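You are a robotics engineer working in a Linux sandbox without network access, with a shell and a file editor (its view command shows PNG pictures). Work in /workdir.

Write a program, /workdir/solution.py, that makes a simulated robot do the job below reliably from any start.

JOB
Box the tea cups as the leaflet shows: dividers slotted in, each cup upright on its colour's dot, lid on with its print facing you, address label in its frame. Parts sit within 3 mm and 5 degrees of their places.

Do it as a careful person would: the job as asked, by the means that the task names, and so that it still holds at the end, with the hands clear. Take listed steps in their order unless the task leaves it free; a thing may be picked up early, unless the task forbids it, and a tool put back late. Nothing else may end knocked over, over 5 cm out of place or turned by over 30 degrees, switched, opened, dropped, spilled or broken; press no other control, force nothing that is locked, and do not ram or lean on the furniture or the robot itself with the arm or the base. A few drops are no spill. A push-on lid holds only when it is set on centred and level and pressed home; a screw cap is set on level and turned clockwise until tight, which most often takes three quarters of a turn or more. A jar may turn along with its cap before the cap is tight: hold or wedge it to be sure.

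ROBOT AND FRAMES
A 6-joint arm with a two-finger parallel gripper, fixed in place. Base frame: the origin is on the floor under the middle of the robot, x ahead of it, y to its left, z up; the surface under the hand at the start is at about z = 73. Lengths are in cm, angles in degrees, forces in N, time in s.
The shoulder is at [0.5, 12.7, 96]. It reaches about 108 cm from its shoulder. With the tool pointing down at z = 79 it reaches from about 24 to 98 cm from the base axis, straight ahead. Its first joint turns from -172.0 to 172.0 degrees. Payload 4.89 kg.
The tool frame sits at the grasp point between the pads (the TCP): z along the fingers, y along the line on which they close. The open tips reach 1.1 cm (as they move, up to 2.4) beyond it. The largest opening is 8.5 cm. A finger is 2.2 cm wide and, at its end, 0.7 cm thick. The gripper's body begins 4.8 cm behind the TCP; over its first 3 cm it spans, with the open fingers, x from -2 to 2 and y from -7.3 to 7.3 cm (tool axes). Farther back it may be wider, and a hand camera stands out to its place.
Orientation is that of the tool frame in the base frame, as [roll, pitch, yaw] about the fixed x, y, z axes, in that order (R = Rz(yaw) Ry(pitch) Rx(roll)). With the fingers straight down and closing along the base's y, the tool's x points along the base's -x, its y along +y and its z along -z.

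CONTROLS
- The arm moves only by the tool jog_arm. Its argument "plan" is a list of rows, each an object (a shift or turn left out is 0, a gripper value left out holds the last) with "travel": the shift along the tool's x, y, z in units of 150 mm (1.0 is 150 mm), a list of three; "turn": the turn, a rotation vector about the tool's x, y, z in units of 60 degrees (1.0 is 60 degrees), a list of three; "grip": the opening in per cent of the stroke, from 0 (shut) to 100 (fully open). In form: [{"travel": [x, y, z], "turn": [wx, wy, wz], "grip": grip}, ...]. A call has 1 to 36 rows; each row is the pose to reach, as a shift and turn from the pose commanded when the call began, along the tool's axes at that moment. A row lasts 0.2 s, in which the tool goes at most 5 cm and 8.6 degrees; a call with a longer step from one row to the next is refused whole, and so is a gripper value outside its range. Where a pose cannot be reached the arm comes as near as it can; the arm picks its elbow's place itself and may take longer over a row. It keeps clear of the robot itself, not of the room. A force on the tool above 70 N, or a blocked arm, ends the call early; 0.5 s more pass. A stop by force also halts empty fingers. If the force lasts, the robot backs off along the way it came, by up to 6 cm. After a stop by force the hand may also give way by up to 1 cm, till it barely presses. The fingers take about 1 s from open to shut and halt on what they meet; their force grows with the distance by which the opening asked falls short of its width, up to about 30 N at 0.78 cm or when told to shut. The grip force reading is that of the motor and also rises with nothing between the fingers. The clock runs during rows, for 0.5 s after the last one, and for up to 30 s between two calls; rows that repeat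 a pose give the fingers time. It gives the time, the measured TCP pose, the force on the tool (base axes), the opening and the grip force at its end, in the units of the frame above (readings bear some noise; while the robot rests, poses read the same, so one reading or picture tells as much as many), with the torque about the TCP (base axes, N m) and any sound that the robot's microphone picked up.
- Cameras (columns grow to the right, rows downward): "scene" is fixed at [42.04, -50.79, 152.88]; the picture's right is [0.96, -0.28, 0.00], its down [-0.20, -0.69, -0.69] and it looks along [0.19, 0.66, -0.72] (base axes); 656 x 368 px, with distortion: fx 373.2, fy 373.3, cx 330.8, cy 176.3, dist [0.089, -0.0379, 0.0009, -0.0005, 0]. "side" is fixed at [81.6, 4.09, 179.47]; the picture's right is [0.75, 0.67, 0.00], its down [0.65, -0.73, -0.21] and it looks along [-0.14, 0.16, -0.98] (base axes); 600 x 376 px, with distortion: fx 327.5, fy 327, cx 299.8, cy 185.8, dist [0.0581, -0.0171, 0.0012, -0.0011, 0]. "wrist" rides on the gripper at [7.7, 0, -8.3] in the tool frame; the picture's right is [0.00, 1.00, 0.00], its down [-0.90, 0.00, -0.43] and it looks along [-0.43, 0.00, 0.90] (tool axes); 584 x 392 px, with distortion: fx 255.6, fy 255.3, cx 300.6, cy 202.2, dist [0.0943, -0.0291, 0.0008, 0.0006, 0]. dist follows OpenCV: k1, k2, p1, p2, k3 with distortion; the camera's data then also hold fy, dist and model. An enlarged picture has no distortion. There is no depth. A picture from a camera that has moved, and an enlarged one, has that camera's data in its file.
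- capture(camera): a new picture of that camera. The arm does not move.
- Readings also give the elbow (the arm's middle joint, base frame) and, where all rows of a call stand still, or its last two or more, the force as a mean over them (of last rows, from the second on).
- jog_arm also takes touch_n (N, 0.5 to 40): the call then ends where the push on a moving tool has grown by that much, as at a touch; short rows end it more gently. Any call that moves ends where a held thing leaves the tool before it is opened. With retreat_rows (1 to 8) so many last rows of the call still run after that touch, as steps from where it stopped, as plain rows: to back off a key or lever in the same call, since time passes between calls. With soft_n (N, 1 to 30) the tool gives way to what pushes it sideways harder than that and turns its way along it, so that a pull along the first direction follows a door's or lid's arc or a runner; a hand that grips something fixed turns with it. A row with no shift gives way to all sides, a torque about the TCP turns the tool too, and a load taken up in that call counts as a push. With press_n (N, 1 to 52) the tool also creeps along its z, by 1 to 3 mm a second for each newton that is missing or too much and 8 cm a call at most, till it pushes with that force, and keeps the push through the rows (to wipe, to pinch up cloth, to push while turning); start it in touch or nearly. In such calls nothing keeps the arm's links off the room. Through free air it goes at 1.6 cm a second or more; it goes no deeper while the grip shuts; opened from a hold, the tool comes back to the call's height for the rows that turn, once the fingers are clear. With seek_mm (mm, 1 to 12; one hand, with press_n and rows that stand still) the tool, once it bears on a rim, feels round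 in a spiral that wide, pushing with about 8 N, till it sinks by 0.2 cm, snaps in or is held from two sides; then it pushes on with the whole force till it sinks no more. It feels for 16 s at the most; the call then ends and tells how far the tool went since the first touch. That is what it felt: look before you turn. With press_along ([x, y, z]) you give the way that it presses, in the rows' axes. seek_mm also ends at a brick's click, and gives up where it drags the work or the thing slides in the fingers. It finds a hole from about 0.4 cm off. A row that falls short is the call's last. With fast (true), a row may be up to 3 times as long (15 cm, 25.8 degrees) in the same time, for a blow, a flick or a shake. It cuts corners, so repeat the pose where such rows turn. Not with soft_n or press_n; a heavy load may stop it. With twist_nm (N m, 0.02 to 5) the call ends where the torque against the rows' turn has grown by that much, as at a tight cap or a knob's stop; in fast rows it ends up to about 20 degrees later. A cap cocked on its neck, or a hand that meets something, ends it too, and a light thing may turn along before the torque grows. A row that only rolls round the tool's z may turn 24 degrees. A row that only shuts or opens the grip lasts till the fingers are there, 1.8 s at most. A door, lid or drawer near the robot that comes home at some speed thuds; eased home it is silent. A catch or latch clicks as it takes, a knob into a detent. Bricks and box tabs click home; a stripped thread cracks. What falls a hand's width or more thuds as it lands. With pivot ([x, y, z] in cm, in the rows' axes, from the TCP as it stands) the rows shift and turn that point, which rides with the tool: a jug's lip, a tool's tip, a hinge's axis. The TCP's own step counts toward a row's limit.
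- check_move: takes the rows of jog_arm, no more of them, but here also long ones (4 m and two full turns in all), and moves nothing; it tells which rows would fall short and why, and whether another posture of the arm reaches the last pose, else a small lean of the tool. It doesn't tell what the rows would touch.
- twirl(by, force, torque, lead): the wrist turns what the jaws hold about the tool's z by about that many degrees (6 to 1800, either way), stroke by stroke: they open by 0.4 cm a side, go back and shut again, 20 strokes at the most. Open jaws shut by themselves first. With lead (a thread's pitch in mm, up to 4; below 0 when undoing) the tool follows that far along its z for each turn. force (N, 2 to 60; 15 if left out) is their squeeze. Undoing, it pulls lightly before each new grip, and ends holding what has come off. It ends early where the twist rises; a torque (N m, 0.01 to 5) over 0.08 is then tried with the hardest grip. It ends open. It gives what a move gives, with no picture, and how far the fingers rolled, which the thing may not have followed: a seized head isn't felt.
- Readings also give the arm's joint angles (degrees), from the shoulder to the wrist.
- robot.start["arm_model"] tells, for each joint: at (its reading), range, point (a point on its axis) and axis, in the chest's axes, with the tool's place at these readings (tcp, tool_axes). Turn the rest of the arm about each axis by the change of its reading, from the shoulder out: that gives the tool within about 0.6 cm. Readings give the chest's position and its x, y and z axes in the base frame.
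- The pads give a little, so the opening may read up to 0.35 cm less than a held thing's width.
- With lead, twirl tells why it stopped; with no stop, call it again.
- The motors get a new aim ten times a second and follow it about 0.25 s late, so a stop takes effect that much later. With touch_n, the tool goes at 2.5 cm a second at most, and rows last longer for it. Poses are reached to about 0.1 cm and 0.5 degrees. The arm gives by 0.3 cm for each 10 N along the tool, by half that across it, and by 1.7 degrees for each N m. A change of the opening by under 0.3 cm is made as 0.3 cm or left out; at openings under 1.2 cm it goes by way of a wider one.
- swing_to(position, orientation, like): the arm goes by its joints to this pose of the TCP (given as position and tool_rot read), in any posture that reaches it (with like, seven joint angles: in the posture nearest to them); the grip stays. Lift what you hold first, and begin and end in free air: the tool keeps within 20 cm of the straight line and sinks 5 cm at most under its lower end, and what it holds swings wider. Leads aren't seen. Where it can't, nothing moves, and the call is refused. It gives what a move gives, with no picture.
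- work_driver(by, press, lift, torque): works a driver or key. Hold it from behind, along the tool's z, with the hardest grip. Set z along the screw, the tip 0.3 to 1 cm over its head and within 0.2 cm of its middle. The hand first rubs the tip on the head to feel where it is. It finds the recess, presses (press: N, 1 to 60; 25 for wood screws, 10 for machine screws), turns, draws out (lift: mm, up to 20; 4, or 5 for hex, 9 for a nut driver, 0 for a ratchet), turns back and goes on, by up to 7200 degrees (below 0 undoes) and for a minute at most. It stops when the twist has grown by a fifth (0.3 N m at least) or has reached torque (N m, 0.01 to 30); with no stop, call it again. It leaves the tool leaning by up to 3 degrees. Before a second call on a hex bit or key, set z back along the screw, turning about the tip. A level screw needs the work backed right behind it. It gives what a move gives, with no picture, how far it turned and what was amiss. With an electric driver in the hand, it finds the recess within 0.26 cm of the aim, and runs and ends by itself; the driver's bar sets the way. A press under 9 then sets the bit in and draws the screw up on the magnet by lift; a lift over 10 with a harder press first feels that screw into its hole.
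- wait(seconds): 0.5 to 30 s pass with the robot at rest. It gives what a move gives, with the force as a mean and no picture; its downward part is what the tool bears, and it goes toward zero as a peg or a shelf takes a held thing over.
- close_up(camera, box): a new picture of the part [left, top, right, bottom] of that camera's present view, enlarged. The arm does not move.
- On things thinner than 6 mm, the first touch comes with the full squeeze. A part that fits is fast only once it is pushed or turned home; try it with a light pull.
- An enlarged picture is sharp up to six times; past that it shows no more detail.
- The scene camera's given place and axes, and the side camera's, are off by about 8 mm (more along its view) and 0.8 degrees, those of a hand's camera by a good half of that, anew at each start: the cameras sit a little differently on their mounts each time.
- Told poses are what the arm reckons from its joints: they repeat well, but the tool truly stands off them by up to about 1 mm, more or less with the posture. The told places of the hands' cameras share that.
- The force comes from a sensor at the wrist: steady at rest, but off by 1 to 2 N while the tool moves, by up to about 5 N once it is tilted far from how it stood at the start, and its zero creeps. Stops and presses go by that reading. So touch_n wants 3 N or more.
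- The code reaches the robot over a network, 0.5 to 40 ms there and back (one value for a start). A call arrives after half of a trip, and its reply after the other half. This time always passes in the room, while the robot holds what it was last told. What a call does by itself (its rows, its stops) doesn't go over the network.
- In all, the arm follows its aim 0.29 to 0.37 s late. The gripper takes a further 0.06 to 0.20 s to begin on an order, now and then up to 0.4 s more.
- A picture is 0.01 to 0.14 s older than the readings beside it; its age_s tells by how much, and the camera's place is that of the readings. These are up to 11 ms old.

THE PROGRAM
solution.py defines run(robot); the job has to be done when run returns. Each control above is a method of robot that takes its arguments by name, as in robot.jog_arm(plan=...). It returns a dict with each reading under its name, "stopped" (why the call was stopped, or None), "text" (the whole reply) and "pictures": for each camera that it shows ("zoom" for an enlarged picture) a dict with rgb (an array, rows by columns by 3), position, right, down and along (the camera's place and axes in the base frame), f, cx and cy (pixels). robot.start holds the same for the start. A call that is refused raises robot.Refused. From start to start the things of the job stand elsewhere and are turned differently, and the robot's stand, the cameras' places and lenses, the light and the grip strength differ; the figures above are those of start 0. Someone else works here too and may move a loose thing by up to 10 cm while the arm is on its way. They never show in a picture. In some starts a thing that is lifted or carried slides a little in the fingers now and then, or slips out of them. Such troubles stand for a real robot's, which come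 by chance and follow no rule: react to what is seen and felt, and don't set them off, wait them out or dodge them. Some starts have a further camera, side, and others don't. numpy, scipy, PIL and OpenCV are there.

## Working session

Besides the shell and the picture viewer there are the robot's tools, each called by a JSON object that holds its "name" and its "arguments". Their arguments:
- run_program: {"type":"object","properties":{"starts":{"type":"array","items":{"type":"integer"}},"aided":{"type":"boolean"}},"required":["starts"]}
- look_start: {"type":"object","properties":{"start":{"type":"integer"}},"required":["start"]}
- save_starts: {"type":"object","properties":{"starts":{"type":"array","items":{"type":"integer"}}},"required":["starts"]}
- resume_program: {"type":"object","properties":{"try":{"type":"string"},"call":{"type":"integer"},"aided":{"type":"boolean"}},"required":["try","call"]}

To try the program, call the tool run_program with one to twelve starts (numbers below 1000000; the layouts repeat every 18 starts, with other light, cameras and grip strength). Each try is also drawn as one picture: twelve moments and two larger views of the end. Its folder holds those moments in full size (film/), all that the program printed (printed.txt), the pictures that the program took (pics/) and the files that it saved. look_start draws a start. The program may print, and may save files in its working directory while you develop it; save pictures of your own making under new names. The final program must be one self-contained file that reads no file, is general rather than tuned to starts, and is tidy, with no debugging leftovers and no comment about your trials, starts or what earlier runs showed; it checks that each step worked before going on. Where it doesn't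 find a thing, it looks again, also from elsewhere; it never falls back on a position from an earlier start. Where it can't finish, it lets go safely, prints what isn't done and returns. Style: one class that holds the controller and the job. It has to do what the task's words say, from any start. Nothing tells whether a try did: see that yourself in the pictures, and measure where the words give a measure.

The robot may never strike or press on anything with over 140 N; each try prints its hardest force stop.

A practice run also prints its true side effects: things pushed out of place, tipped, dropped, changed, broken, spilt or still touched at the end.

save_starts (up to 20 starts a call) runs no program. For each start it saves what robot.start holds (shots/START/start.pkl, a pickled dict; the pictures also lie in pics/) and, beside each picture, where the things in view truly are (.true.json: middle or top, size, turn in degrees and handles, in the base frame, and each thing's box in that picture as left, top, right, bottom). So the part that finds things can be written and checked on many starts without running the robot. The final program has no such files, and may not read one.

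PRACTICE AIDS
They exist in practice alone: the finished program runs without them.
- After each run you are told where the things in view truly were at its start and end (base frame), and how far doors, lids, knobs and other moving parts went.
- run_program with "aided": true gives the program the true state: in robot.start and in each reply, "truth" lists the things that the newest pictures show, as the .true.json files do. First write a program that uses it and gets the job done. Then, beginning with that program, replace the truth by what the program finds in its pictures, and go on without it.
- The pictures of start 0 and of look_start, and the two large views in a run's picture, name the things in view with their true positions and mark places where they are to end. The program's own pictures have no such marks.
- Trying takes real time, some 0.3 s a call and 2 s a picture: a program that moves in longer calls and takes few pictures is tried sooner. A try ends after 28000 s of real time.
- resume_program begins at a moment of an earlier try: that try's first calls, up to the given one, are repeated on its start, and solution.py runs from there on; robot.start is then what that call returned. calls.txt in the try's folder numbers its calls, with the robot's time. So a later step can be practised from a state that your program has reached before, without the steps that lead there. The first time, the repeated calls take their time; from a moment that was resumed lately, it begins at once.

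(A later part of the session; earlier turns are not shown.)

View /workdir/v/m.png

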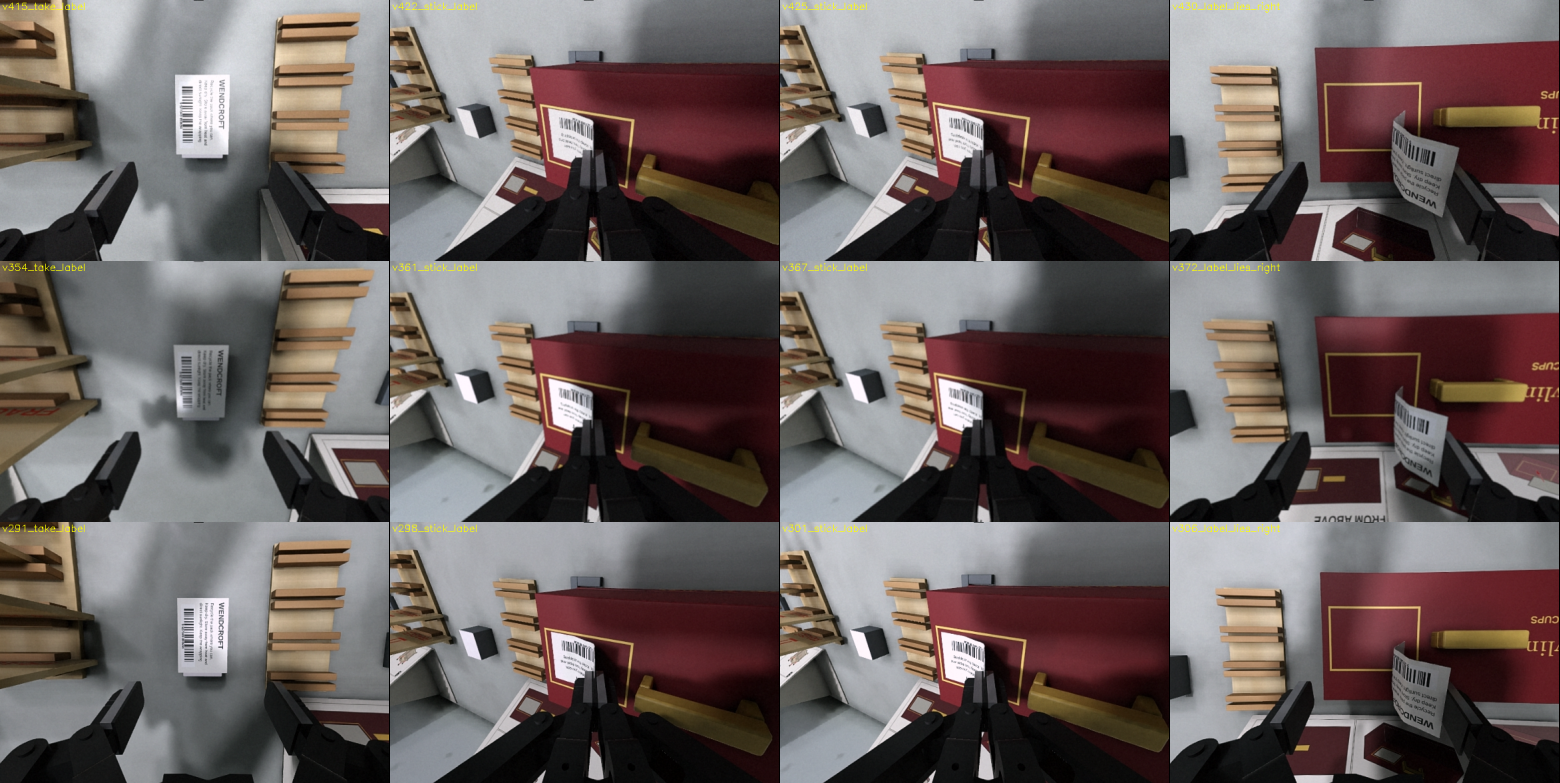

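```bash
cd /workdir && wc -l src/* && cat src/00_head.py src/10_geom.py src/20_ctrl.py
```

```text
   51 src/00_head.py
  170 src/10_geom.py
  417 src/12_fit.py
  318 src/20_ctrl.py
  435 src/30_job.py
 1391 total
"""Pack ten tea cups into their gift box: dividers, cups, lid, address label.

Lengths are in cm, angles in degrees, forces in N; places are in the base frame.
"""
from contextlib import suppress
from itertools import product
from types import SimpleNamespace

import cv2
import numpy as np
from scipy import ndimage
from scipy.optimize import least_squares
from scipy.signal import fftconvolve
from scipy.spatial.transform import Rotation

X, Y, Z = np.eye(3)

# The hand; a step is the way gone in one row of a move.
STROKE = 8.5
CAMERA_AT = np.array([7.7, 0.0, -8.3])
CAMERA_TILT = 25.4
ROLL_LIMIT = 168.0
FREE_STEP, CARRY_STEP = 3.4, 1.0
TRIES = 5

# The box; heights count from the table, and the far row of cells comes first.
TABLE_ABOUT = 73.0
FLOOR, WALL = 1.3, 5.3
PITCH = 4.9
DOT_RADIUS = 1.41
BOX_HALF = np.array([5.57, 12.9])
CELLS = np.array([[row * PITCH / 2, col * PITCH, 0.0] for row in (1, -1) for col in range(-2, 3)])
HUES = {"red": 358, "yellow": 45, "green": 140, "blue": 220}

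# The parts.
LONG, SHORT = 25.0, 10.3
DIVIDER_HEIGHT, DIVIDER_THICKNESS = 4.0, 0.3
RACK_TOP, RACK_HEIGHT = 4.48, 2.2
CUP_HEIGHT, CUP_RADIUS, CUP_BORE, CUP_FOOT = 6.2, 2.1, 1.75, 1.5
LID_HALF, LID_HEIGHT, LID_SEAT = np.array([13.25, 5.93]), 6.9, 1.2
HANDLE_HALF, HANDLE_HEIGHT = np.array([3.1, 0.7]), 2.7
FRAME_AT, FRAME_HALF, FRAME_LINE = 8.42, np.array([4.1, 2.9]), 0.2
LABEL_HALF, LABEL_HEIGHT = np.array([3.7, 2.5]), 3.65
LABEL_THIRD, LABEL_PINCH, LABEL_SLANT = 2.47, 0.75, 62.0
LEAFLET_WIDTH, LEAFLET_LEAN = 42.8, 60.0

# Shifts along the tool's x and y, and twists, tried in turn where a part meets a rim.
NUDGES = np.array([(0, 0, 0), (0, 1, 0), (0, -1, 0), (1, 0, 0), (-1, 0, 0), (0, 0, 1), (0, 0, -1), (1, 1, 0),
                   (-1, -1, 0), (-1, 1, 0), (1, -1, 0), (0, 2, 0), (0, -2, 0), (2, 0, 0), (-2, 0, 0)]) * (0.14, 0.1, 0.5)


def turn(axis, degrees):
    """Rotation matrix about a unit axis."""
    return Rotation.from_rotvec(np.asarray(axis, float) * degrees, degrees=True).as_matrix()


def turn_vector(matrix):
    return Rotation.from_matrix(matrix).as_rotvec(degrees=True)


def facing(yaw=0.0, pitch=0.0, lean=0.0):
    """Tool axes, fingers down. At yaw 0 the camera is on the robot's side; pitch below 0 points away from it.

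    The lean is the slope of the line on which the jaws close.
    """
    return Rotation.from_euler("ZXY", [yaw, lean, pitch], degrees=True).as_matrix() * [-1.0, 1.0, -1.0]


def heading(vector):
    return np.degrees(np.arctan2(vector[1], vector[0]))


def wrap(angle, period=360.0):
    return (angle + period / 2) % period - period / 2


def angle_between(first, second):
    return np.degrees(np.arctan2(np.linalg.norm(np.cross(first, second)), first @ second))


def rotation_onto(first, second):
    """The least rotation that turns the first direction into the second."""
    axis = np.cross(first, second)
    return turn(axis / max(np.linalg.norm(axis), 1e-12), angle_between(first, second))


def flat(vector):
    """Length in the horizontal plane."""
    return np.linalg.norm(np.asarray(vector)[..., :2], axis=-1)


def at_height(point, z):
    return np.array([point[0], point[1], z], float)


def tip_reach(opening):
    """How far the fingertips stand beyond the TCP at this opening."""
    return np.sqrt(5.71 ** 2 - (opening / 2 - 0.6) ** 2) - 3.28


def circle(count):
    angles = np.arange(count) * 2 * np.pi / count
    return np.stack([np.cos(angles), np.sin(angles), np.zeros(count)], 1)


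def make_view(picture, mount=np.zeros(6), opening=STROKE):
    """A picture with its camera model; mount corrects the told place and axes of the camera."""
    left, _, right = np.linalg.svd(np.array([picture[k] for k in ("right", "down", "along")], float).T)
    view = SimpleNamespace(
        rgb=np.asarray(picture["rgb"], np.float32), opening=opening,
        told_place=np.array(picture["position"], float), told_axes=left @ right,
        focal=np.array([picture["f"], picture.get("fy", picture["f"])], float),
        middle=np.array([picture["cx"], picture["cy"]], float),
        dist=np.array(picture.get("dist", np.zeros(5)), float))
    remount(view, mount)
    return view


def remount(view, mount):
    view.place = view.told_place + view.told_axes @ mount[:3]
    view.axes = view.told_axes @ Rotation.from_rotvec(mount[3:], degrees=True).as_matrix()


def project(view, points):
    """Pixels of the points; those behind or far beside the camera land outside the picture."""
    local = (np.asarray(points, float) - view.place) @ view.axes
    depth = np.maximum(local[..., 2], 1e-3)
    x, y = local[..., 0] / depth, local[..., 1] / depth
    k1, k2, p1, p2, k3 = view.dist
    r = np.minimum(x * x + y * y, 2.5)
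    gain = 1 + r * (k1 + r * (k2 + r * k3))
    bent = np.stack([x * gain + np.clip(2 * p1 * x * y + p2 * (r + 2 * x * x), -0.1, 0.1),
                     y * gain + np.clip(2 * p2 * x * y + p1 * (r + 2 * y * y), -0.1, 0.1)], -1)
    return np.clip(bent * view.focal + view.middle, -1e4, 1e4)


def in_picture(view, points, border=2):
    pixels = project(view, points)
    return np.all((pixels >= border) & (pixels <= np.array(view.rgb.shape[1::-1]) - 1 - border), axis=-1)


def sample(view, points):
    """Colours at a two-dimensional array of points."""
    pixels = project(view, points).astype(np.float32)
    colours = cv2.remap(view.rgb, pixels[..., 0], pixels[..., 1], cv2.INTER_CUBIC, borderMode=cv2.BORDER_REPLICATE)
    return np.clip(colours, 0, 255)


def level_grid(centre, half, step):
    """Points of a level plane round the centre; rows run along x and columns along y."""
    xs, ys = (np.arange(-int(h / step), int(h / step) + 1) * step for h in np.broadcast_to(half, 2))
    return np.asarray(centre, float) + xs[:, None, None] * X + ys[None, :, None] * Y


def saturation(rgb):
    return (rgb.max(-1) - rgb.min(-1)) / (rgb.max(-1) + 12)


def hue(rgb):
    return np.degrees(np.arctan2(np.sqrt(3) * (rgb[..., 1] - rgb[..., 2]),
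                                 2 * rgb[..., 0] - rgb[..., 1] - rgb[..., 2])) % 360


def colour_name(rgb):
    """The name of the prevailing colour among the samples."""
    rgb = np.median(rgb.reshape(-1, 3), axis=0)
    if (rgb.max() - rgb.min()) / (rgb.max() + 3) < 0.36:
        return "white"
    return min(HUES, key=lambda name: abs(wrap(hue(rgb) - HUES[name])))


def radii(radius, step):
    """Offsets of a square kernel as complex numbers."""
    ticks = np.arange(-int(radius / step) - 1, int(radius / step) + 2) * step
    return ticks[:, None] + 1j * ticks[None, :]


def peak_offsets(score, offsets):
    """For each row of scores, the offset of its peak (between the samples) and the peak's height."""
    rows = np.arange(len(score))
    best = np.clip(np.argmax(score, 1), 1, score.shape[1] - 2)
    before, peak, after = score[rows, best - 1], score[rows, best], score[rows, best + 1]
    shift = np.clip(0.5 * (after - before) / np.maximum(2 * peak - before - after, 1e-9), -1, 1)
    return offsets[best] + shift * (offsets[1] - offsets[0]), peak


def find_dot_grid(view, centre, half):
    """The likeliest middle and turn of the two rows of coloured dots, with a score."""
    step = 0.25
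    grid = level_grid(at_height(centre, TABLE_ABOUT + FLOOR), half, step)
    rgb = sample(view, grid)
    vivid = np.clip(saturation(rgb), 0.2, 0.5) / 0.3 * in_picture(view, grid)
    r = np.abs(radii(2.3, step))
    inner, outer = r < 1.1, (r > 1.7) & (r < 2.3)
    spots = np.clip(fftconvolve(vivid, inner / inner.sum() - outer / outer.sum(), "same"), 0, 0.7)
    best = (0.0, None, 0.0)
    for yaw in range(-30, 31, 3):
        score = sum(ndimage.shift(spots, -cell[:2] / step, order=0) for cell in CELLS @ turn(Z, yaw).T) / 0.7
        index = np.unravel_index(np.argmax(score), score.shape)
        if score[index] > best[0]:
            best = (score[index], grid[index], float(yaw))
    return best


def find_dot(view, centre, reach):
    """The middle of the dark ring round a dot near this place, or None where too little of it shows."""
    rays = circle(40)
    for span in (reach, 0.3, 0.25):
        offsets = np.linspace(max(DOT_RADIUS - span, 0.3), DOT_RADIUS + span, 41)
        points = centre + rays[:, None] * offsets[None, :, None]
        if not in_picture(view, points).all():
            return None
        light = np.log(sample(view, points).max(-1) + 10)
        ridge = ndimage.gaussian_filter1d(light, 0.08 / (offsets[1] - offsets[0]), axis=1, order=2, mode="nearest")
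        ring = centre + rays * peak_offsets(ridge, offsets)[0][:, None]
        fit = least_squares(lambda p: np.append(flat(ring[:, :2] - p[:2]) - p[2], 0.3 * (p[2] - DOT_RADIUS)),
                            [centre[0], centre[1], DOT_RADIUS], loss="cauchy", f_scale=0.04)
        centre = at_height(fit.x, centre[2])
    return centre if np.mean(np.abs(fit.fun) < 0.06) > 0.8 and abs(fit.x[2] - DOT_RADIUS) < 0.15 else None


class Trouble(Exception):
    """A step did not work."""


class CupBoxer:
    """The arm's controller and the packing job."""

    def __init__(self, robot):
        self.robot = robot
        self.reading = robot.start
        self.aim, self.aim_axes = self.pose()
        self.mount = np.zeros(6)
        self.balance = np.ones(3)
        self.table = TABLE_ABOUT
        self.box = self.box_axes = self.box_yaw = self.dot_colours = None
        self.lid = self.label = self.leaflet = self.ground = self.load = None
        self.cups, self.dividers, self.racks = [], [], []
        self.measure_arm(robot.start)

    # ---------------------------------------------------------------- the arm

    def measure_arm(self, start):
        """Link lengths from the arm's model."""
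        model = start["arm_model"]
        points, axes = np.array(model["point"]), np.array(model["axis"])
        side = axes[1]

        def in_plane(vector):
            return np.linalg.norm(vector - side * (vector @ side))

        wrist = points[5] + axes[5] * ((points[6] - points[5]) @ axes[5])
        self.arm = SimpleNamespace(
            shoulder=np.array(start["chest position"]) + points[0],
            length=in_plane(points[3] - points[1]) + in_plane(points[4] - points[3]),
            offset=(wrist - points[0]) @ side,
            link=np.linalg.norm(wrist - points[5]),
            tool=np.linalg.norm(np.array(model["tcp"]) - wrist))

    def posture(self, place, axes):
        """How the arm stands for a pose: the reach left over, the last joint's angle and the wrist's joints."""
        arm = self.arm
        wrist = place - axes[:, 2] * arm.tool
        out = wrist - arm.shoulder
        side = turn(Z, heading(out) - np.degrees(np.arcsin(min(1.0, arm.offset / flat(out))))) @ Y
        link = np.cross(axes[:, 2], side)
        link /= np.linalg.norm(link)
        bend = wrist - link * arm.link
        forearm = bend - side * arm.offset
        roll = np.degrees(np.arctan2(axes[:, 1] @ link, -axes[:, 0] @ link))
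        return SimpleNamespace(spare=arm.length - np.linalg.norm(forearm - arm.shoulder), roll=roll,
                               joints=np.array([wrist, bend, (bend + forearm) / 2, forearm]))

    def reaches(self, place, axes, spare=0.3):
        posture = self.posture(place, axes)
        return posture.spare > spare and abs(posture.roll) < ROLL_LIMIT

    def within_reach(self, place, axes, spare=1.0):
        """The place, drawn toward the robot as far as the arm needs."""
        place = np.array(place, float)
        inward = at_height(self.arm.shoulder - place, 0)
        inward /= np.linalg.norm(inward)
        for _ in range(200):
            if self.posture(place, axes).spare > spare:
                break
            place += inward * 0.25
        return place

    def pose(self):
        return (np.array(self.reading["position"], float),
                Rotation.from_euler("xyz", self.reading["tool_rot"], degrees=True).as_matrix())

    def follow(self, poses, opening=None, free=True, **options):
        """Run through the poses, one to a row. Returns why the arm stopped early, or None."""
        while poses:
            rows = []
            for place, axes in poses[:36]:
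                rotation = turn_vector(self.aim_axes.T @ axes)
                if np.linalg.norm(rotation) > 140:
                    break
                rows.append({"travel": (self.aim_axes.T @ (place - self.aim) / 15).tolist(),
                             "turn": (rotation / 60).tolist()})
            if opening is not None:
                rows[0]["grip"] = float(np.clip(100 * opening / STROKE, 0, 100))
            self.reading = self.robot.jog_arm(plan=rows, **options)
            self.aim, self.aim_axes = poses[len(rows) - 1]
            poses = poses[len(rows):]
            place, axes = self.pose()
            twist = turn_vector(axes @ self.aim_axes.T)
            miss = max(np.linalg.norm(place - self.aim) / 0.25, np.linalg.norm(twist) / 0.7)
            stop = self.reading["stopped"] or (free and miss > 3 and "the arm fell short")
            if stop or free:
                # The rows count from the robot's own aim, so the aim kept here is eased toward the readings.
                trust = 1.0 if stop or miss > 1 else 0.2
                self.aim = self.aim + trust * (place - self.aim)
                self.aim_axes = turn(twist, trust) @ self.aim_axes
            self.check_load()
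            if stop:
                return stop
        return None

    def holds(self, width):
        return width - min(0.45, width / 2) < self.reading["opening"] < width + 0.3 and self.reading["finger_force"] > 5

    def check_load(self):
        """Raise a trouble if the thing that should be in the jaws is gone."""
        if self.load and not self.holds(self.load.width):
            load, self.load = self.load, None
            self.set_jaws(0)
            if not self.holds(load.width):
                raise Trouble(f"{load.name} slipped out of the fingers")
            self.load = load

    def line(self, start, start_axes, place, axes, step):
        """Poses along a straight line; the tool rolls the way round that its last joint allows."""
        swing = turn_vector(rotation_onto(start_axes[:, 2], axes[:, 2]))
        roll = turn_vector((turn(swing, 1) @ start_axes).T @ axes)[2]
        joint_roll = self.posture(place, axes).roll - self.posture(start, start_axes).roll
        roll = joint_roll + wrap(roll - joint_roll)
        count = int(np.ceil(max(np.linalg.norm(place - start) / step,
                                np.hypot(roll, np.linalg.norm(swing)) / min(8.0, 3 * step + 2), 1)))
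        return [(start + (place - start) * t, turn(swing, t) @ start_axes @ turn(Z, roll * t))
                for t in np.arange(1, count + 1) / count]

    def move(self, place, axes=None, opening=None, step=CARRY_STEP):
        """Go straight through free air."""
        poses = self.line(self.aim, self.aim_axes, place, self.aim_axes if axes is None else axes, step)
        self.go(poses, opening)

    def go(self, poses, opening=None):
        stop = self.follow(poses + poses[-1:], opening)
        if stop:
            raise Trouble(f"a move ended early: {stop}")

    def home_in(self, place, axes):
        """Go to a pose nearby and take out what the arm is left off by."""
        for _ in range(3):
            self.move(place, axes, step=0.5)
            at, turned = self.pose()
            if np.linalg.norm(at - place) < 0.05 and np.linalg.norm(turn_vector(turned.T @ axes)) < 0.16:
                break
            self.aim, self.aim_axes = at, turned

    def travel(self, place, axes, height, opening=None):
        """Rise to this height over the table, cross over in front of the leaflet and come down to the pose."""
        start = at_height(self.aim, max(self.table + height, self.aim[2]))
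        end = at_height(place, max(self.table + height, place[2]))
        corners = [(start, self.aim_axes), (end, axes), (place, axes)]
        if self.leaflet and (flat(end - start) > 6 or np.linalg.norm(turn_vector(axes.T @ self.aim_axes)) > 10):
            corners[1:1] = [(self.before_leaflet(*corner), corner[1]) for corner in corners[:2]]
        poses = [(self.aim, self.aim_axes)]
        for corner in corners:
            if np.linalg.norm(corner[0] - poses[-1][0]) > 0.01 or not np.allclose(corner[1], poses[-1][1]):
                poses += self.line(*poses[-1], *corner, CARRY_STEP if self.load else FREE_STEP)
        self.go([(self.within_reach(p, a, 0.1), a) for p, a in poses[1:] or poses], opening)

    def before_leaflet(self, place, axes):
        """The place, drawn toward the robot till the hand can turn there without meeting the leaflet's plane."""
        points = np.array([place - Z * 7, place, place - axes[:, 2] * 8.5, *self.posture(place, axes).joints])
        gaps = self.over_leaflet(points) - [2.5, 6, 11, 8, 8, 8, 8]
        return place + X * min(0.0, gaps.min()) / np.sin(np.radians(LEAFLET_LEAN))

    def over_leaflet(self, points):
        return (points - self.leaflet.place) @ turn(Z, self.leaflet.yaw) @ turn(Y, -LEAFLET_LEAN) @ Z

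    def lower(self, place, force=4, step=0.4):
        """Go to the place until the tool touches. Returns how far above it the tool ends."""
        self.follow(self.line(self.aim, self.aim_axes, place, self.aim_axes, step), touch_n=force, free=False)
        return self.pose()[0][2] - place[2]

    def press(self, force):
        self.follow([(self.aim, self.aim_axes)] * 4, press_n=force, free=False)
        self.aim = at_height(self.aim, self.pose()[0][2])

    def set_jaws(self, opening):
        self.follow([(self.aim, self.aim_axes)] * 3, opening, free=False)

    def grip(self, place, width, name):
        """Come down to the place and close the jaws on a thing of this width."""
        if self.lower(place, force=5, step=0.5) > 0.3:
            raise Trouble(f"the fingers met something above {name}")
        opening = self.reading["opening"]
        self.set_jaws(0)
        if not self.holds(width):
            self.set_jaws(opening)
            raise Trouble(f"the jaws missed {name}")
        self.load = SimpleNamespace(name=name, width=width, place=place, axes=self.aim_axes)

    def release(self, play=1.3):
        """Open the jaws by the play and rise clear of what they held."""
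        self.load = None
        self.set_jaws(self.reading["opening"] + play)
        self.move(self.within_reach(self.aim + Z * 4.5, self.aim_axes, 0.1), step=1.5)

    def slide_in(self, place, axes, enough):
        """Lower the held part from just over its place till it is within enough of it, nudging it past rims."""
        for x, y, twist in NUDGES:
            goal = place + axes @ [x, y, 0]
            self.home_in(at_height(goal, self.aim[2]), turn(Z, twist) @ axes)
            if self.lower(goal - Z * 0.15, step=0.3) < enough:
                return
            self.move(self.aim + Z * 0.8, step=0.4)
        raise Trouble(f"{self.load.name} does not go into its place")

    def push_down(self, top, force):
        """Push with the shut fingertips on a surface that belongs at top. Returns how far above that it ends."""
        place = top + Z * tip_reach(0)
        self.travel(place + Z * 3.2, facing(self.box_yaw + 45), place[2] + 3.2 - self.table, 0)
        return self.lower(place - Z * 0.8, force, 0.3) - 0.8

    def stand_clear(self):
        """Put a held thing back where it was taken, let go and rise."""
        with suppress(Trouble):
            if self.load:
                self.travel(self.load.place + Z * 4, self.load.axes, self.aim[2] - self.table + 3)
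                self.slide_in(self.load.place, self.load.axes, 1.2)
        with suppress(Trouble):
            if self.load:
                self.release()
            self.move(self.within_reach(at_height(self.aim, max(self.aim[2], self.table + 16)), self.aim_axes, 0.1))

    # ---------------------------------------------------------------- the cameras

    def look(self):
        picture = self.robot.capture(camera="wrist")["pictures"]["wrist"]
        view = make_view(picture, self.mount, self.reading["opening"])
        view.rgb /= self.balance
        return view

    def viewpoint(self, target, distance, yaw=0.0, pitch=0.0, above=0.0):
        """The pose from which the wrist camera has the target at this distance, so many degrees above its middle."""
        axes = facing(yaw, pitch)
        sight = axes @ turn(Y, above - CAMERA_TILT) @ Z
        return target - sight * distance - axes @ CAMERA_AT, axes

    def look_at(self, target, distance, yaw=0.0, pitch=0.0, above=0.0):
        """Look from that viewpoint, or from the nearest one that is in reach and clear, with the jaws open."""
        for pitch in np.arange(pitch, -46, -5):
            place, axes = self.viewpoint(target, distance, yaw, pitch, above)
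            if flat(self.within_reach(place, axes) - place) < 0.1 * distance:
                break
        place = self.within_reach(place, axes)
        while self.leaflet and self.room(place, axes, STROKE) < 1.5:
            place = self.within_reach(place + Z - X / 2, axes)
        self.travel(place, axes, 18, STROKE)
        return self.look()

    # ---------------------------------------------------------------- the box

    def in_box(self, point):
        return self.box + np.asarray(point, float) @ self.box_axes.T

    def box_guesses(self):
        """Places where a picture shows something like the dots, the clearest first; then from further viewpoints."""
        views = [make_view(picture) for picture in self.robot.start["pictures"].values()]
        for y in (None, 10, -25, 40, -50):
            if y is not None:
                self.travel(np.array([60, y, self.table + 45]), facing(), 35, STROKE)
                views = [self.look()]
            guesses = [find_dot_grid(view, [72, 0], (40, 70)) for view in views]
            for score, centre, yaw in sorted(guesses, key=lambda guess: -guess[0]):
                if score > 5.5:
                    yield centre, yaw

    def find_box(self):
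        for centre, yaw in self.box_guesses():
            place, axes = self.viewpoint(centre, 38, 0, 12)
            self.travel(self.within_reach(place, axes), axes, 30, STROKE)
            score, centre, yaw = find_dot_grid(self.look(), centre, 25)
            if score > 6 and self.calibrate(centre, yaw):
                return
        raise Trouble("the box was not found")

    def calibrate(self, centre, yaw):
        """Fit the box's pose and the wrist camera's mounting to the dots, seen from several sides."""
        views = [self.look_at(centre, distance, side, pitch, 4) for side, pitch, distance in (
            (45, 15, 28), (90, 22, 33), (90, -8, 31), (0, 12, 25), (-45, 15, 28), (-90, 22, 33), (-90, -8, 31))]
        views += [self.look_at(centre + Y * y, 30, 0, 16, 4) for y in (-15, 15)]
        guesses = [find_dot_grid(view, centre, 16) for view in views]
        dots = [middle + CELLS @ turn(Z, turned).T for _, middle, turned in guesses]
        state = np.concatenate([np.zeros(6), centre, [0, 0, yaw]])

        def layout(state):
            for view in views:
                remount(view, state[:6])
            return state[6:9] + CELLS @ turn(state[9:], 1).T

        for reach in (0.6, 0.3):
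            seen = [(view, cell, find_dot(view, dot, reach)) for view, guess in zip(views, dots)
                    for cell, dot in enumerate(guess)]
            seen = [(view, cell, project(view, dot)) for view, cell, dot in seen if dot is not None]
            if len(seen) < 25:
                return False

            def misfit(state):
                model = layout(state)
                return np.concatenate([project(view, model[cell]) - pixel for view, cell, pixel in seen]
                                      + [0.2 * state[:6], 0.3 * state[9:11]])

            fit = least_squares(misfit, state, loss="cauchy" if reach < 0.5 else "soft_l1", f_scale=0.4)
            state = fit.x
            dots = [layout(state)] * len(views)
        if len({cell for _, cell, _ in seen}) < len(CELLS) or np.median(np.abs(fit.fun)) > 0.5:
            return False
        self.mount, self.box, self.box_yaw, self.box_axes = state[:6], state[6:9], state[11], turn(Z, state[11])
        self.table = self.box[2] - FLOOR
        pixels = np.concatenate([view.rgb[::4, ::4].reshape(-1, 3) for view in views]) + 1
        self.balance = self.balance * np.median(pixels / pixels.mean(1, keepdims=True), axis=0)
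        self.dot_colours = [self.dot_colour([view for view, c, _ in seen if c == cell], dots[0][cell])
                            for cell in range(len(CELLS))]
        return True

    @staticmethod
    def dot_colour(views, dot):
        """The dot's colour, taken against the floor round it."""
        points = dot + circle(16)[None] * np.array([0.5, 0.9, 1.8])[:, None, None]
        colours = [sample(view, points) for view in views]
        return colour_name(np.array([200 * rgb[:2] / np.median(rgb[2] + 1, axis=0) for rgb in colours]))
```

```bash
cd /workdir && sed -n 1,420p src/30_job.py
```

```text
    # ---------------------------------------------------------------- the table

    def on_table(self, point):
        """A place given along the box's axes from its middle, with its height over the table."""
        return self.in_box(point) - Z * FLOOR

    def beyond_box(self, points):
        local = (np.asarray(points) - self.box) @ self.box_axes
        return outside(local[..., 0], local[..., 1], BOX_HALF)

    def survey(self, wide=False):
        """Look over the table round the box and note where the parts are."""
        xs, ys = ((-22, -3, 16), np.linspace(-40, 40, 5)) if wide else ((-14, 10), np.linspace(-30, 30, 4))
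        views = [self.look_at(self.on_table([x, y, 5]), 44 if wide else 38, 0, 8, 8)
                 for row, x in enumerate(xs) for y in ys[::(-1) ** row]]
        half = np.array([40, 56] if wide else [31, 46])
        self.cups = self.upright_cups(views, self.on_table([-2, 0, 0]), half)
        self.dividers = self.standing_dividers(views)
        self.lid = self.lid_in(views, self.on_table([-2, 0, 0]), half + 4)
        label = find_label(views, self.on_table([-4, 0, LABEL_HEIGHT]), half - 2)
        self.label = label if label.score > 0.7 else None
        if self.leaflet is None:
            leaflet = find_leaflet(views, self.on_table([17, 0, 0.5]), (11, 50))
            self.leaflet = leaflet if leaflet.score > 0.4 else None
        self.note_fallen_cups(views, self.on_table([-2, 0, 0]), half)

    def note_fixtures(self):
        """The racks under the dividers, and the stretch of table that the box and the cups show to be there."""
        self.racks = [(at_height(divider.place, self.table + RACK_HEIGHT), divider.yaw, (0.2 * divider.length + 2, 1.2))
                      for divider in self.dividers]
        places = (np.array([self.box] + [thing.place for thing in self.cups + self.dividers]) - self.box) @ self.box_axes
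        self.ground = places.min(0) + 2, places.max(0) - 2

    def clearance(self, points, but=None):
        """For each point, about how far it is from the nearest thing on the table."""
        blocks = [(self.on_table([0, 0, WALL]), self.box_yaw, BOX_HALF + 0.8)] + self.racks
        if self.lid:
            blocks += [(self.lid.place, self.lid.yaw, LID_HALF),
                       (self.lid.place + Z * HANDLE_HEIGHT, self.lid.yaw, HANDLE_HALF)]
        if self.label:
            blocks.append((self.label.place, self.label.yaw, LABEL_HALF + 1))
        gaps = []
        for top, yaw, half in blocks:
            local = (points - top) @ turn(Z, yaw)
            gaps.append(np.maximum(outside(local[..., 0], local[..., 1], half), local[..., 2]))
        for cup in self.cups:
            if cup is not but:
                offset = points - cup_middle(cup)
                gaps.append(outside(offset @ cup.axis, np.linalg.norm(np.cross(offset, cup.axis), axis=-1),
                                    (CUP_HEIGHT / 2, CUP_RADIUS)))
        if self.leaflet:
            beside = np.abs((points - self.leaflet.place) @ turn(Z, self.leaflet.yaw) @ Y) - LEAFLET_WIDTH / 2
            gaps.append(np.maximum(beside, self.over_leaflet(points)) - 0.4)
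        return np.min(gaps, axis=0)

    def room(self, place, axes, opening, but=None):
        """The least gap round the hand and wrist on the way straight down to a pose."""
        rises = np.arange(0, 10, 3)[:, None, None] * Z
        hand, joints = place + hand_points(opening) @ axes.T, self.posture(place, axes).joints
        return min(min(self.clearance(points + rises, but).min(), points[:, 2].min() - self.table) - radius
                   for points, radius in ((hand, 0.0), (joints, 6.5)))

    def room_to_work(self, place, axes, opening, but=None):
        """The same gap, if the arm reaches the pose and can lift from it."""
        reached = self.reaches(place, axes) and self.reaches(place + Z * 4.5, axes, 0.1)
        return self.room(place, axes, opening, but) if reached else -np.inf

    # ---------------------------------------------------------------- the dividers

    def standing_dividers(self, views):
        centre, half = self.on_table([-4, 0, RACK_TOP]), (26, 42)
        found = [d for d in find_dividers(views, centre, half, LONG) if d.score > 0.55 and self.beyond_box(d.place) > 0][:1]
        for divider in find_dividers(views, centre, half, SHORT):
            if divider.score > 0.45 and self.beyond_box(divider.place) > 0 and all(
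                    flat(divider.place - other.place) > (LONG / 2 if other.length == LONG else 2) for other in found):
                found.append(divider)
        return found

    def slot_divider(self, length, top, yaw):
        """Fetch a divider and slide it into the grooves; its top edge is to end at top, along the yaw."""
        divider = next((divider for divider in self.dividers if divider.length == length), None)
        if divider is None:
            raise Trouble("no divider was found")
        self.dividers = [other for other in self.dividers if other is not divider]
        grip = np.array([0.0 if length == LONG else 2.2, 0.0, 1.7 - tip_reach(DIVIDER_THICKNESS)])
        sides = [side for side in wrap(divider.yaw + np.array([0, 180]))
                 if abs(self.posture(divider.place, facing(side)).roll) < ROLL_LIMIT - 8]
        divider.yaw = max(sides, key=lambda side: self.posture(divider.place + facing(side) @ grip, facing(side)).spare
                          - 0.01 * abs(side - yaw))
        divider = measure_divider(self.look_at(divider.place, 13 + 0.44 * length, divider.yaw, 8, -3), divider)
        if divider is None:
            raise Trouble("a divider is not where it was seen")
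        axes = facing(divider.yaw)
        place = divider.place + axes @ grip
        self.travel(place + Z * 3, axes, 12, 1.8)
        self.grip(place, DIVIDER_THICKNESS, "a divider")
        axes = facing(yaw)
        place = top + axes @ grip
        self.travel(place + Z * (DIVIDER_HEIGHT + 1.5), axes, 13.5)
        self.slide_in(place, axes, DIVIDER_HEIGHT - 1.3)
        self.release()

    def divider_is_home(self, length, top, yaw):
        """Push on both halves of the divider and feel whether its top edge is level with the walls."""
        return all(abs(self.push_down(top + turn(Z, yaw) @ X * side * 0.28 * length, 8)) < 0.25 for side in (1, -1))

    # ---------------------------------------------------------------- the cups

    def upright_cups(self, views, centre, half):
        """The cups that stand on the table round the centre, and in the box."""
        cups = [cup for cup in find_cups(views, at_height(centre, self.table + CUP_HEIGHT), half)
                if self.beyond_box(cup.place) > 0]
        if self.beyond_box(centre) < np.min(half):
            cups += [cup for cup in find_cups(views, self.in_box(Z * CUP_HEIGHT), BOX_HALF + 3)
                     if self.beyond_box(cup.place) < 0 and cup.share > 0.5]
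        return cups

    def note_fallen_cups(self, views, centre, half):
        """While cups are missing from the list, add those that lie on their sides on the table or on the box."""
        for rise, half in ((0, half), (WALL, BOX_HALF + 4), (FLOOR + CUP_HEIGHT, BOX_HALF + 4)):
            if len(self.cups) < len(CELLS):
                for place, yaw, _ in find_fallen_cups(views, centre + Z * (rise + CUP_RADIUS), half):
                    if len(self.cups) < len(CELLS) and self.clearance(place - Z * 0.5) > 1.2:
                        self.cups += filter(None, [fit_fallen_cup(views, place, yaw)])

    def measure_fallen_cup(self, cup):
        """The lying cup, seen closely from three sides."""
        middle = cup_middle(cup)
        views = [self.look_at(middle, 24, yaw, 10, 10) for yaw in (-50, 0, 50)]
        self.cups = [other for other in self.cups if other is not cup]
        seen = fit_fallen_cup(views, middle, heading(cup.axis))
        if not seen or seen.colour != cup.colour:
            raise Trouble(f"a fallen {cup.colour} cup is not where it was seen")
        self.cups.append(seen)
        return seen

    def cup_near(self, place, distance):
        return min((cup for cup in self.cups if flat(cup.place - place) < distance), default=None,
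                   key=lambda cup: flat(cup.place - place))

    def note_cups(self, view, near):
        """Bring the list of cups up to date with a picture; returns the cup that stands near a place, if any."""
        found = [cup for cup in self.upright_cups([view], near, 13)
                 if flat(cup.place - near) < 2.4 or not self.cup_near(cup.place, 2.4)]
        self.cups = found + [cup for cup in self.cups if flat(cup.place - near) > 2.4]
        return self.cup_near(near, 2.4)

    @staticmethod
    def cup_grip(cup, axes):
        """Where the TCP goes to take the cup."""
        depth = 0.9 + 1.1 * np.linalg.norm(np.cross(axes[:, 2], cup.axis))
        return cup.place - cup.axis * depth - axes[:, 2] * (tip_reach(2 * CUP_RADIUS) - 1.0)

    def cup_play(self, cup):
        """How much wider than the cup the jaws are to stand round it."""
        return 0.75 if self.beyond_box(cup.place) < 0 else 1.8

    def plan_cup_grip(self, cup):
        """The tool axes, as nearly along the cup as may be, that reach it with room round the hand."""
        def cost(axes):
            slant = angle_between(-axes[:, 2], cup.axis)
            return (slant > 2) + slant / 45 + 4 * abs(axes[2, 1]) + abs(abs(heading(-axes[:, 0])) - 45) / 400

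        if cup.axis[2] > 0.95:
            yaws, leans = np.arange(-175, 180, 5), (0, 12, -12, 24, -24)
        else:
            yaws, leans = heading(cup.axis) + np.array([0, 180]), (0,)
        best = (-2.0, None)
        for axes in sorted((facing(*angles) for angles in product(yaws, range(-55, 56, 5), leans)), key=cost):
            if 7.5 - cost(axes) < best[0]:
                break
            room = self.room_to_work(self.cup_grip(cup, axes), axes, 2 * CUP_RADIUS + self.cup_play(cup), cup)
            best = max(best, (12 * min(room, 0.5) + min(room, 1.5) - cost(axes), axes), key=lambda pair: pair[0])
        if best[1] is None:
            raise Trouble(f"there is no room to take a {cup.colour} cup")
        return best[1]

    def take_cup(self, cup):
        """Grip the cup, with fresh looks at it on the way. Returns the cup as it sits between the pads."""
        standing, colour = cup.axis[2] > 0.95, cup.colour
        if not standing:
            cup = self.measure_fallen_cup(cup)
        axes = self.plan_cup_grip(cup)
        for rise, height in ((9, 15), (4.5, 0)):
            self.travel(self.cup_grip(cup, axes) + Z * rise, axes, height, 2 * CUP_RADIUS + self.cup_play(cup))
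            if standing:
                cup = self.note_cups(self.look(), cup.place)
            if cup is None or cup.colour != colour:
                raise Trouble(f"a {colour} cup is not where it was seen")
        place = self.cup_grip(cup, axes)
        self.move(place + Z * 3.5)
        self.grip(place, 2 * CUP_RADIUS - 0.1, f"a {colour} cup")
        self.cups = [other for other in self.cups if other is not cup]
        squared = rotation_onto(cup.axis, cup.axis - axes[:, 1] * (axes[:, 1] @ cup.axis))
        pinch = place + axes[:, 2] * (tip_reach(2 * CUP_RADIUS) - 1.0)
        return SimpleNamespace(place=pinch + squared @ (cup.place - pinch), axis=squared @ cup.axis, colour=colour)

    def put_cup(self, cup, rim, rotation):
        """Carry the held cup over, turned by the rotation, and set it down with its rim's middle at this place."""
        place, axes = rim + rotation @ (self.aim - cup.place), rotation @ self.aim_axes
        cup = SimpleNamespace(place=rim, axis=rotation @ cup.axis, colour=cup.colour)
        height = FLOOR + 2 * CUP_HEIGHT + 1.6 + place[2] - rim[2]
        self.travel(at_height(place, self.table + height), axes, height)
        if self.lower(place - Z * 0.3, step=0.5) > 1.6:
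            raise Trouble(f"a {cup.colour} cup did not go down")
        self.release(self.cup_play(cup))
        self.cups.append(cup)

    def free_spots(self, near):
        """Places on clear table where the upright hand reaches, the best first."""
        low, high = self.ground
        spots = self.on_table(level_grid(at_height((low + high) / 2, 0), (high - low)[:2] / 2, 1.5).reshape(-1, 3))
        gaps = self.clearance(spots + Z * 1.5) - CUP_RADIUS
        order = np.argsort(flat(spots - near) / 30 - np.minimum(gaps, 3.5))
        return [spots[k] for k in order if gaps[k] > 1 and self.reaches(spots[k] + Z * 7, facing(), 3)]

    def set_cup_aside(self, cup):
        """Stand the held cup on clear table; if the hand is too slanted for that, lay it with its mouth to the robot."""
        if -self.aim_axes[:, 2] @ cup.axis > 0.5:
            righting = rotation_onto(cup.axis, Z)
            middle, yaws = CUP_HEIGHT / 2, (0, 30, -30, 60, -60, 90, -90, 135, -135, 180)
        else:
            righting = turn(Z, 180 - heading(cup.axis))
            middle, yaws = CUP_RADIUS, (0, 25, -25, 50, -50)
        best = (0.0, None, None)
        for spot in self.free_spots(cup.place)[:120:3]:
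            for yaw in yaws:
                rotation = turn(Z, yaw) @ righting
                rim = spot + Z * middle + rotation @ cup.axis * CUP_HEIGHT / 2
                room = self.room_to_work(rim + rotation @ (self.aim - cup.place), rotation @ self.aim_axes, STROKE - 2)
                best = max(best, (min(room, 1.5) - abs(yaw) / 500, rim, rotation), key=lambda entry: entry[0])
            if best[0] > 1.1:
                break
        if best[1] is None:
            raise Trouble(f"there is no room to set a {cup.colour} cup down")
        self.put_cup(cup, *best[1:])

    def loose_cup(self, colour):
        """The cup of this colour to pack next."""
        packed = [self.cup_near(self.in_box(CELLS[cell]), 2) for cell, dot in enumerate(self.dot_colours) if dot == colour]
        cups = [cup for cup in self.cups if cup.colour == colour and all(cup is not other for other in packed)]
        if not cups:
            raise Trouble(f"no {colour} cup was found")
        return min(cups, key=lambda cup: flat(cup.place - self.arm.shoulder))

    def pack_cup(self, cell):
        """Bring a cup to the cell; one that the upright hand can't take is first set down where it can."""
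        colour, rim = self.dot_colours[cell], self.in_box(CELLS[cell] + Z * CUP_HEIGHT)
        for _ in range(5):
            cup = self.take_cup(self.cup_near(rim, 2) or self.loose_cup(colour))
            if cup.colour == colour and cup.axis[2] > 0.99 and self.aim_axes[2, 2] < -0.999:
                yaw = heading(-self.aim_axes[:, 0]) - self.box_yaw
                self.put_cup(cup, rim, turn(Z, np.copysign(45, yaw) - yaw))
                return
            self.set_cup_aside(cup)

    def cup_is_home(self, cell):
        """Look whether a cup of the dot's colour stands upright on it."""
        rim = self.in_box(CELLS[cell] + Z * CUP_HEIGHT)
        if np.linalg.norm(self.aim - rim - Z * 5) > 1.5:
            self.travel(rim + Z * 5, facing(self.box_yaw), 16)
        self.set_jaws(STROKE)
        cup = self.note_cups(self.look(), rim)
        return bool(cup) and cup.colour == self.dot_colours[cell] and flat(cup.place - rim) < 0.22

    # ---------------------------------------------------------------- the lid

    def lid_in(self, views, centre, half):
        """The lid, lying on the table or on something."""
        for rise in (0, 2, 4.5, 7.5):
            lid = find_lid(views, at_height(centre, self.table + LID_HEIGHT + rise), half)
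            if lid.score > 1.0:
                lid.axes = turn(Z, lid.yaw)
                return lid
        return None

    def measure_lid(self, near):
        """Look closely at the lid whose top is near this place."""
        views = [self.look_at(near, 26, 0, 12, 8)]
        self.lid = self.lid_in(views, near, 24)
        if self.lid:
            frame = self.lid.place + self.lid.axes @ X * FRAME_AT
            views += [self.look_at(frame + Y * y, 19, 0, 18, 4) for y in (-6, 6)]
            self.lid = fit_lid(views, self.lid, (1.2, 0.6, 0.3, 0.15))
        return self.lid

    def close_lid(self):
        lid = self.lid and self.measure_lid(self.lid.place)
        if not lid:
            raise Trouble("the lid was not found")
        hold = Z * (HANDLE_HEIGHT + tip_reach(2 * HANDLE_HALF[1]) - 2.0)
        self.travel(lid.place + lid.axes @ (hold + Z * 4), lid.axes @ facing(180), lid.place[2] - self.table + 9, 4.5)
        lid = fit_lid([self.look()], lid, (0.6, 0.3, 0.15))
        if not lid:
            raise Trouble("the lid is not where it was seen")
        self.grip(lid.place + lid.axes @ hold, 2 * HANDLE_HALF[1], "the lid")
        seat, seat_axes = self.on_table([0, 0, LID_SEAT + LID_HEIGHT]), turn(Z, self.box_yaw - 90)
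        place, axes = seat + hold, seat_axes @ facing(180)
        self.travel(place + Z * 8.2, axes, max(place[2] + 8.2, self.aim[2] + 3) - self.table)
        at, turned = self.pose()
        lid = fit_lid([self.look()], SimpleNamespace(place=at - hold, axes=turned @ facing(180).T), (1.2, 0.6, 0.3, 0.15))
        if not lid:
            raise Trouble("the lid has shifted in the fingers")
        rotation = seat_axes @ lid.axes.T
        place, axes = seat + rotation @ (at - lid.place), rotation @ turned
        self.home_in(place + Z * 8, axes)
        if self.lower(place + Z * (WALL - LID_SEAT + 1.0)) > 0.3:
            raise Trouble("the lid does not pass the cups")
        self.slide_in(place, axes, WALL - LID_SEAT - 1.3)
        self.press(15)
        self.release(3)
        self.lid = SimpleNamespace(place=seat, axes=seat_axes, yaw=self.box_yaw - 90)

    def lid_is_home(self):
        """Look whether the lid sits on the box the right way round, and push both its ends home."""
        seat = self.on_table([0, 0, LID_SEAT + LID_HEIGHT])
        lid = self.measure_lid(seat)
        if not lid or flat(lid.place - seat) > 0.5 or abs(wrap(lid.yaw - self.box_yaw + 90)) > 3:
            return False
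        heights = [self.push_down(seat + self.box_axes @ Y * y, 12) for y in (FRAME_AT, -FRAME_AT)]
        return max(np.abs(heights)) < 0.25

    # ---------------------------------------------------------------- the label

    def take_label(self):
        """Pinch the end of the label that stands out over its block."""
        label = self.label
        if label:
            view = self.look_at(label.place, 17, 0, 20, 4)
            label = fit_label(view, find_label([view], label.place, 12), (-1, 0))
        if not label:
            raise Trouble("the label was not found")
        axes = pinching(label.yaw, 45)
        place = label.place + turn(Z, label.yaw) @ [2.1 - LABEL_HALF[0], 0, 1.2] - axes[:, 2] * tip_reach(0)
        self.travel(place - axes[:, 2] * 3, axes, 20, 5.3)
        self.move(place, step=0.7)
        self.set_jaws(0)
        self.move(place + Z * 5)

    def frame(self):
        """The label's place on the closed box."""
        middle = self.on_table([0, -FRAME_AT, LID_SEAT + LID_HEIGHT])
        return SimpleNamespace(place=middle, yaw=self.box_yaw - 90)

    def label_miss(self, view, guess, thirds):
        """How far the label lies off the middle of the frame in a picture, and its turn; None if either is not seen."""
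        frame = fit_level([view], rectangle(FRAME_HALF), self.frame(), (0.5, 0.25, 0.12), gold_line)
        label = fit_label(view, guess, thirds)
        return (label.place - frame.place, wrap(label.yaw - frame.yaw)) if label and frame.share > 0.4 else None

    def stick_label(self):
        """Let the label down into the frame, far end first, and set it right before letting it go."""
        self.take_label()
        goal = self.frame()
        path = label_path(goal.place, goal.yaw)
        self.travel(path[0][0] + Z * 0.6, path[0][1], 22)
        for _ in range(6):
            self.go(path)
            miss = self.label_miss(self.look(), self.frame(), (1,))
            if miss and flat(miss[0]) < 0.12 and abs(miss[1]) < 1.5:
                break
            self.go(path[::-1])
            if not miss:
                raise Trouble("the label is not in the fingers")
            goal = SimpleNamespace(place=goal.place - 0.9 * miss[0], yaw=goal.yaw - miss[1])
            path = label_path(goal.place, goal.yaw)
        place, axes = path[-1]
        self.follow([(place - axes[:, 1] * shift, axes) for shift in (0, 0.2, 0.45, 0.7, 0.7, 0.7)], 1.4)
        self.move(self.aim - axes[:, 2] * 1.6, step=0.15)
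        self.move(self.aim + Z * 3)

    def label_lies_right(self):
        middle = self.frame().place
        view = self.look_at(middle, 16, 0, 20, 4)
        miss = self.label_miss(view, find_label([view], middle, 7), (-1, 0, 1))
        return bool(miss) and flat(miss[0]) < 0.3 and abs(miss[1]) < 5

    def label_is_home(self):
        """Look whether the label lies in its frame, press it on all over and look again."""
        if not self.label_lies_right():
            return False
        for third in (-1, 0, 1):
            for side in (-1, 1):
                self.push_down(self.frame().place + self.box_axes @ [1.2 * side, third * LABEL_THIRD, 0], 10)
        return self.label_lies_right()

    # ---------------------------------------------------------------- the job

    def steps(self):
        """The leaflet's steps: what each makes sure of, how it is done and how it is checked."""
        top = FLOOR + DIVIDER_HEIGHT
        slots = [("the long divider", LONG, self.on_table([0, 0, top]), self.box_yaw + 90)]
        slots += [(f"short divider {k + 1}", SHORT, self.on_table([0, (k - 1.5) * PITCH, top]), self.box_yaw)
                  for k in range(4)]
        steps = [(name, self.slot_divider, self.divider_is_home, slot) for name, *slot in slots]
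        steps += [(f"cup {cell + 1} ({colour})", self.pack_cup, self.cup_is_home, [cell])
                  for cell, colour in enumerate(self.dot_colours)]
        return steps + [("the lid", self.close_lid, self.lid_is_home, []),
                        ("the label", self.stick_label, self.label_is_home, [])]

    def make_sure(self, step, check, arguments):
        """Do a step and check it. Until the check passes, look over the table again and repeat the step."""
        for count in range(TRIES):
            trouble = Trouble("it does not sit in its place")
            try:
                if count:
                    self.survey(wide=count % 2 == 0)
                step(*arguments)
            except Trouble as raised:
                trouble = raised
                self.stand_clear()
            if check(*arguments):
                return
        raise trouble

    def work(self):
        left = ["the dividers", "the cups", "the lid", "the label"]
        try:
            self.find_box()
```

```bash
cd /workdir && sed -n 421,1000p src/30_job.py
```

```text
            self.survey()
            self.note_fixtures()
            steps = self.steps()
            for done, (_, step, check, arguments) in enumerate(steps):
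                left = [name for name, *_ in steps[done:]]
                self.make_sure(step, check, arguments)
            print("Done: the cups are boxed, the lid is on and the label is in its frame.")
        except (Trouble, self.robot.Refused) as trouble:
            print(f"Stopped: {trouble}. Not done: {', '.join(left)}.")
        with suppress(self.robot.Refused):
            self.stand_clear()


def run(robot):
    CupBoxer(robot).work()
```

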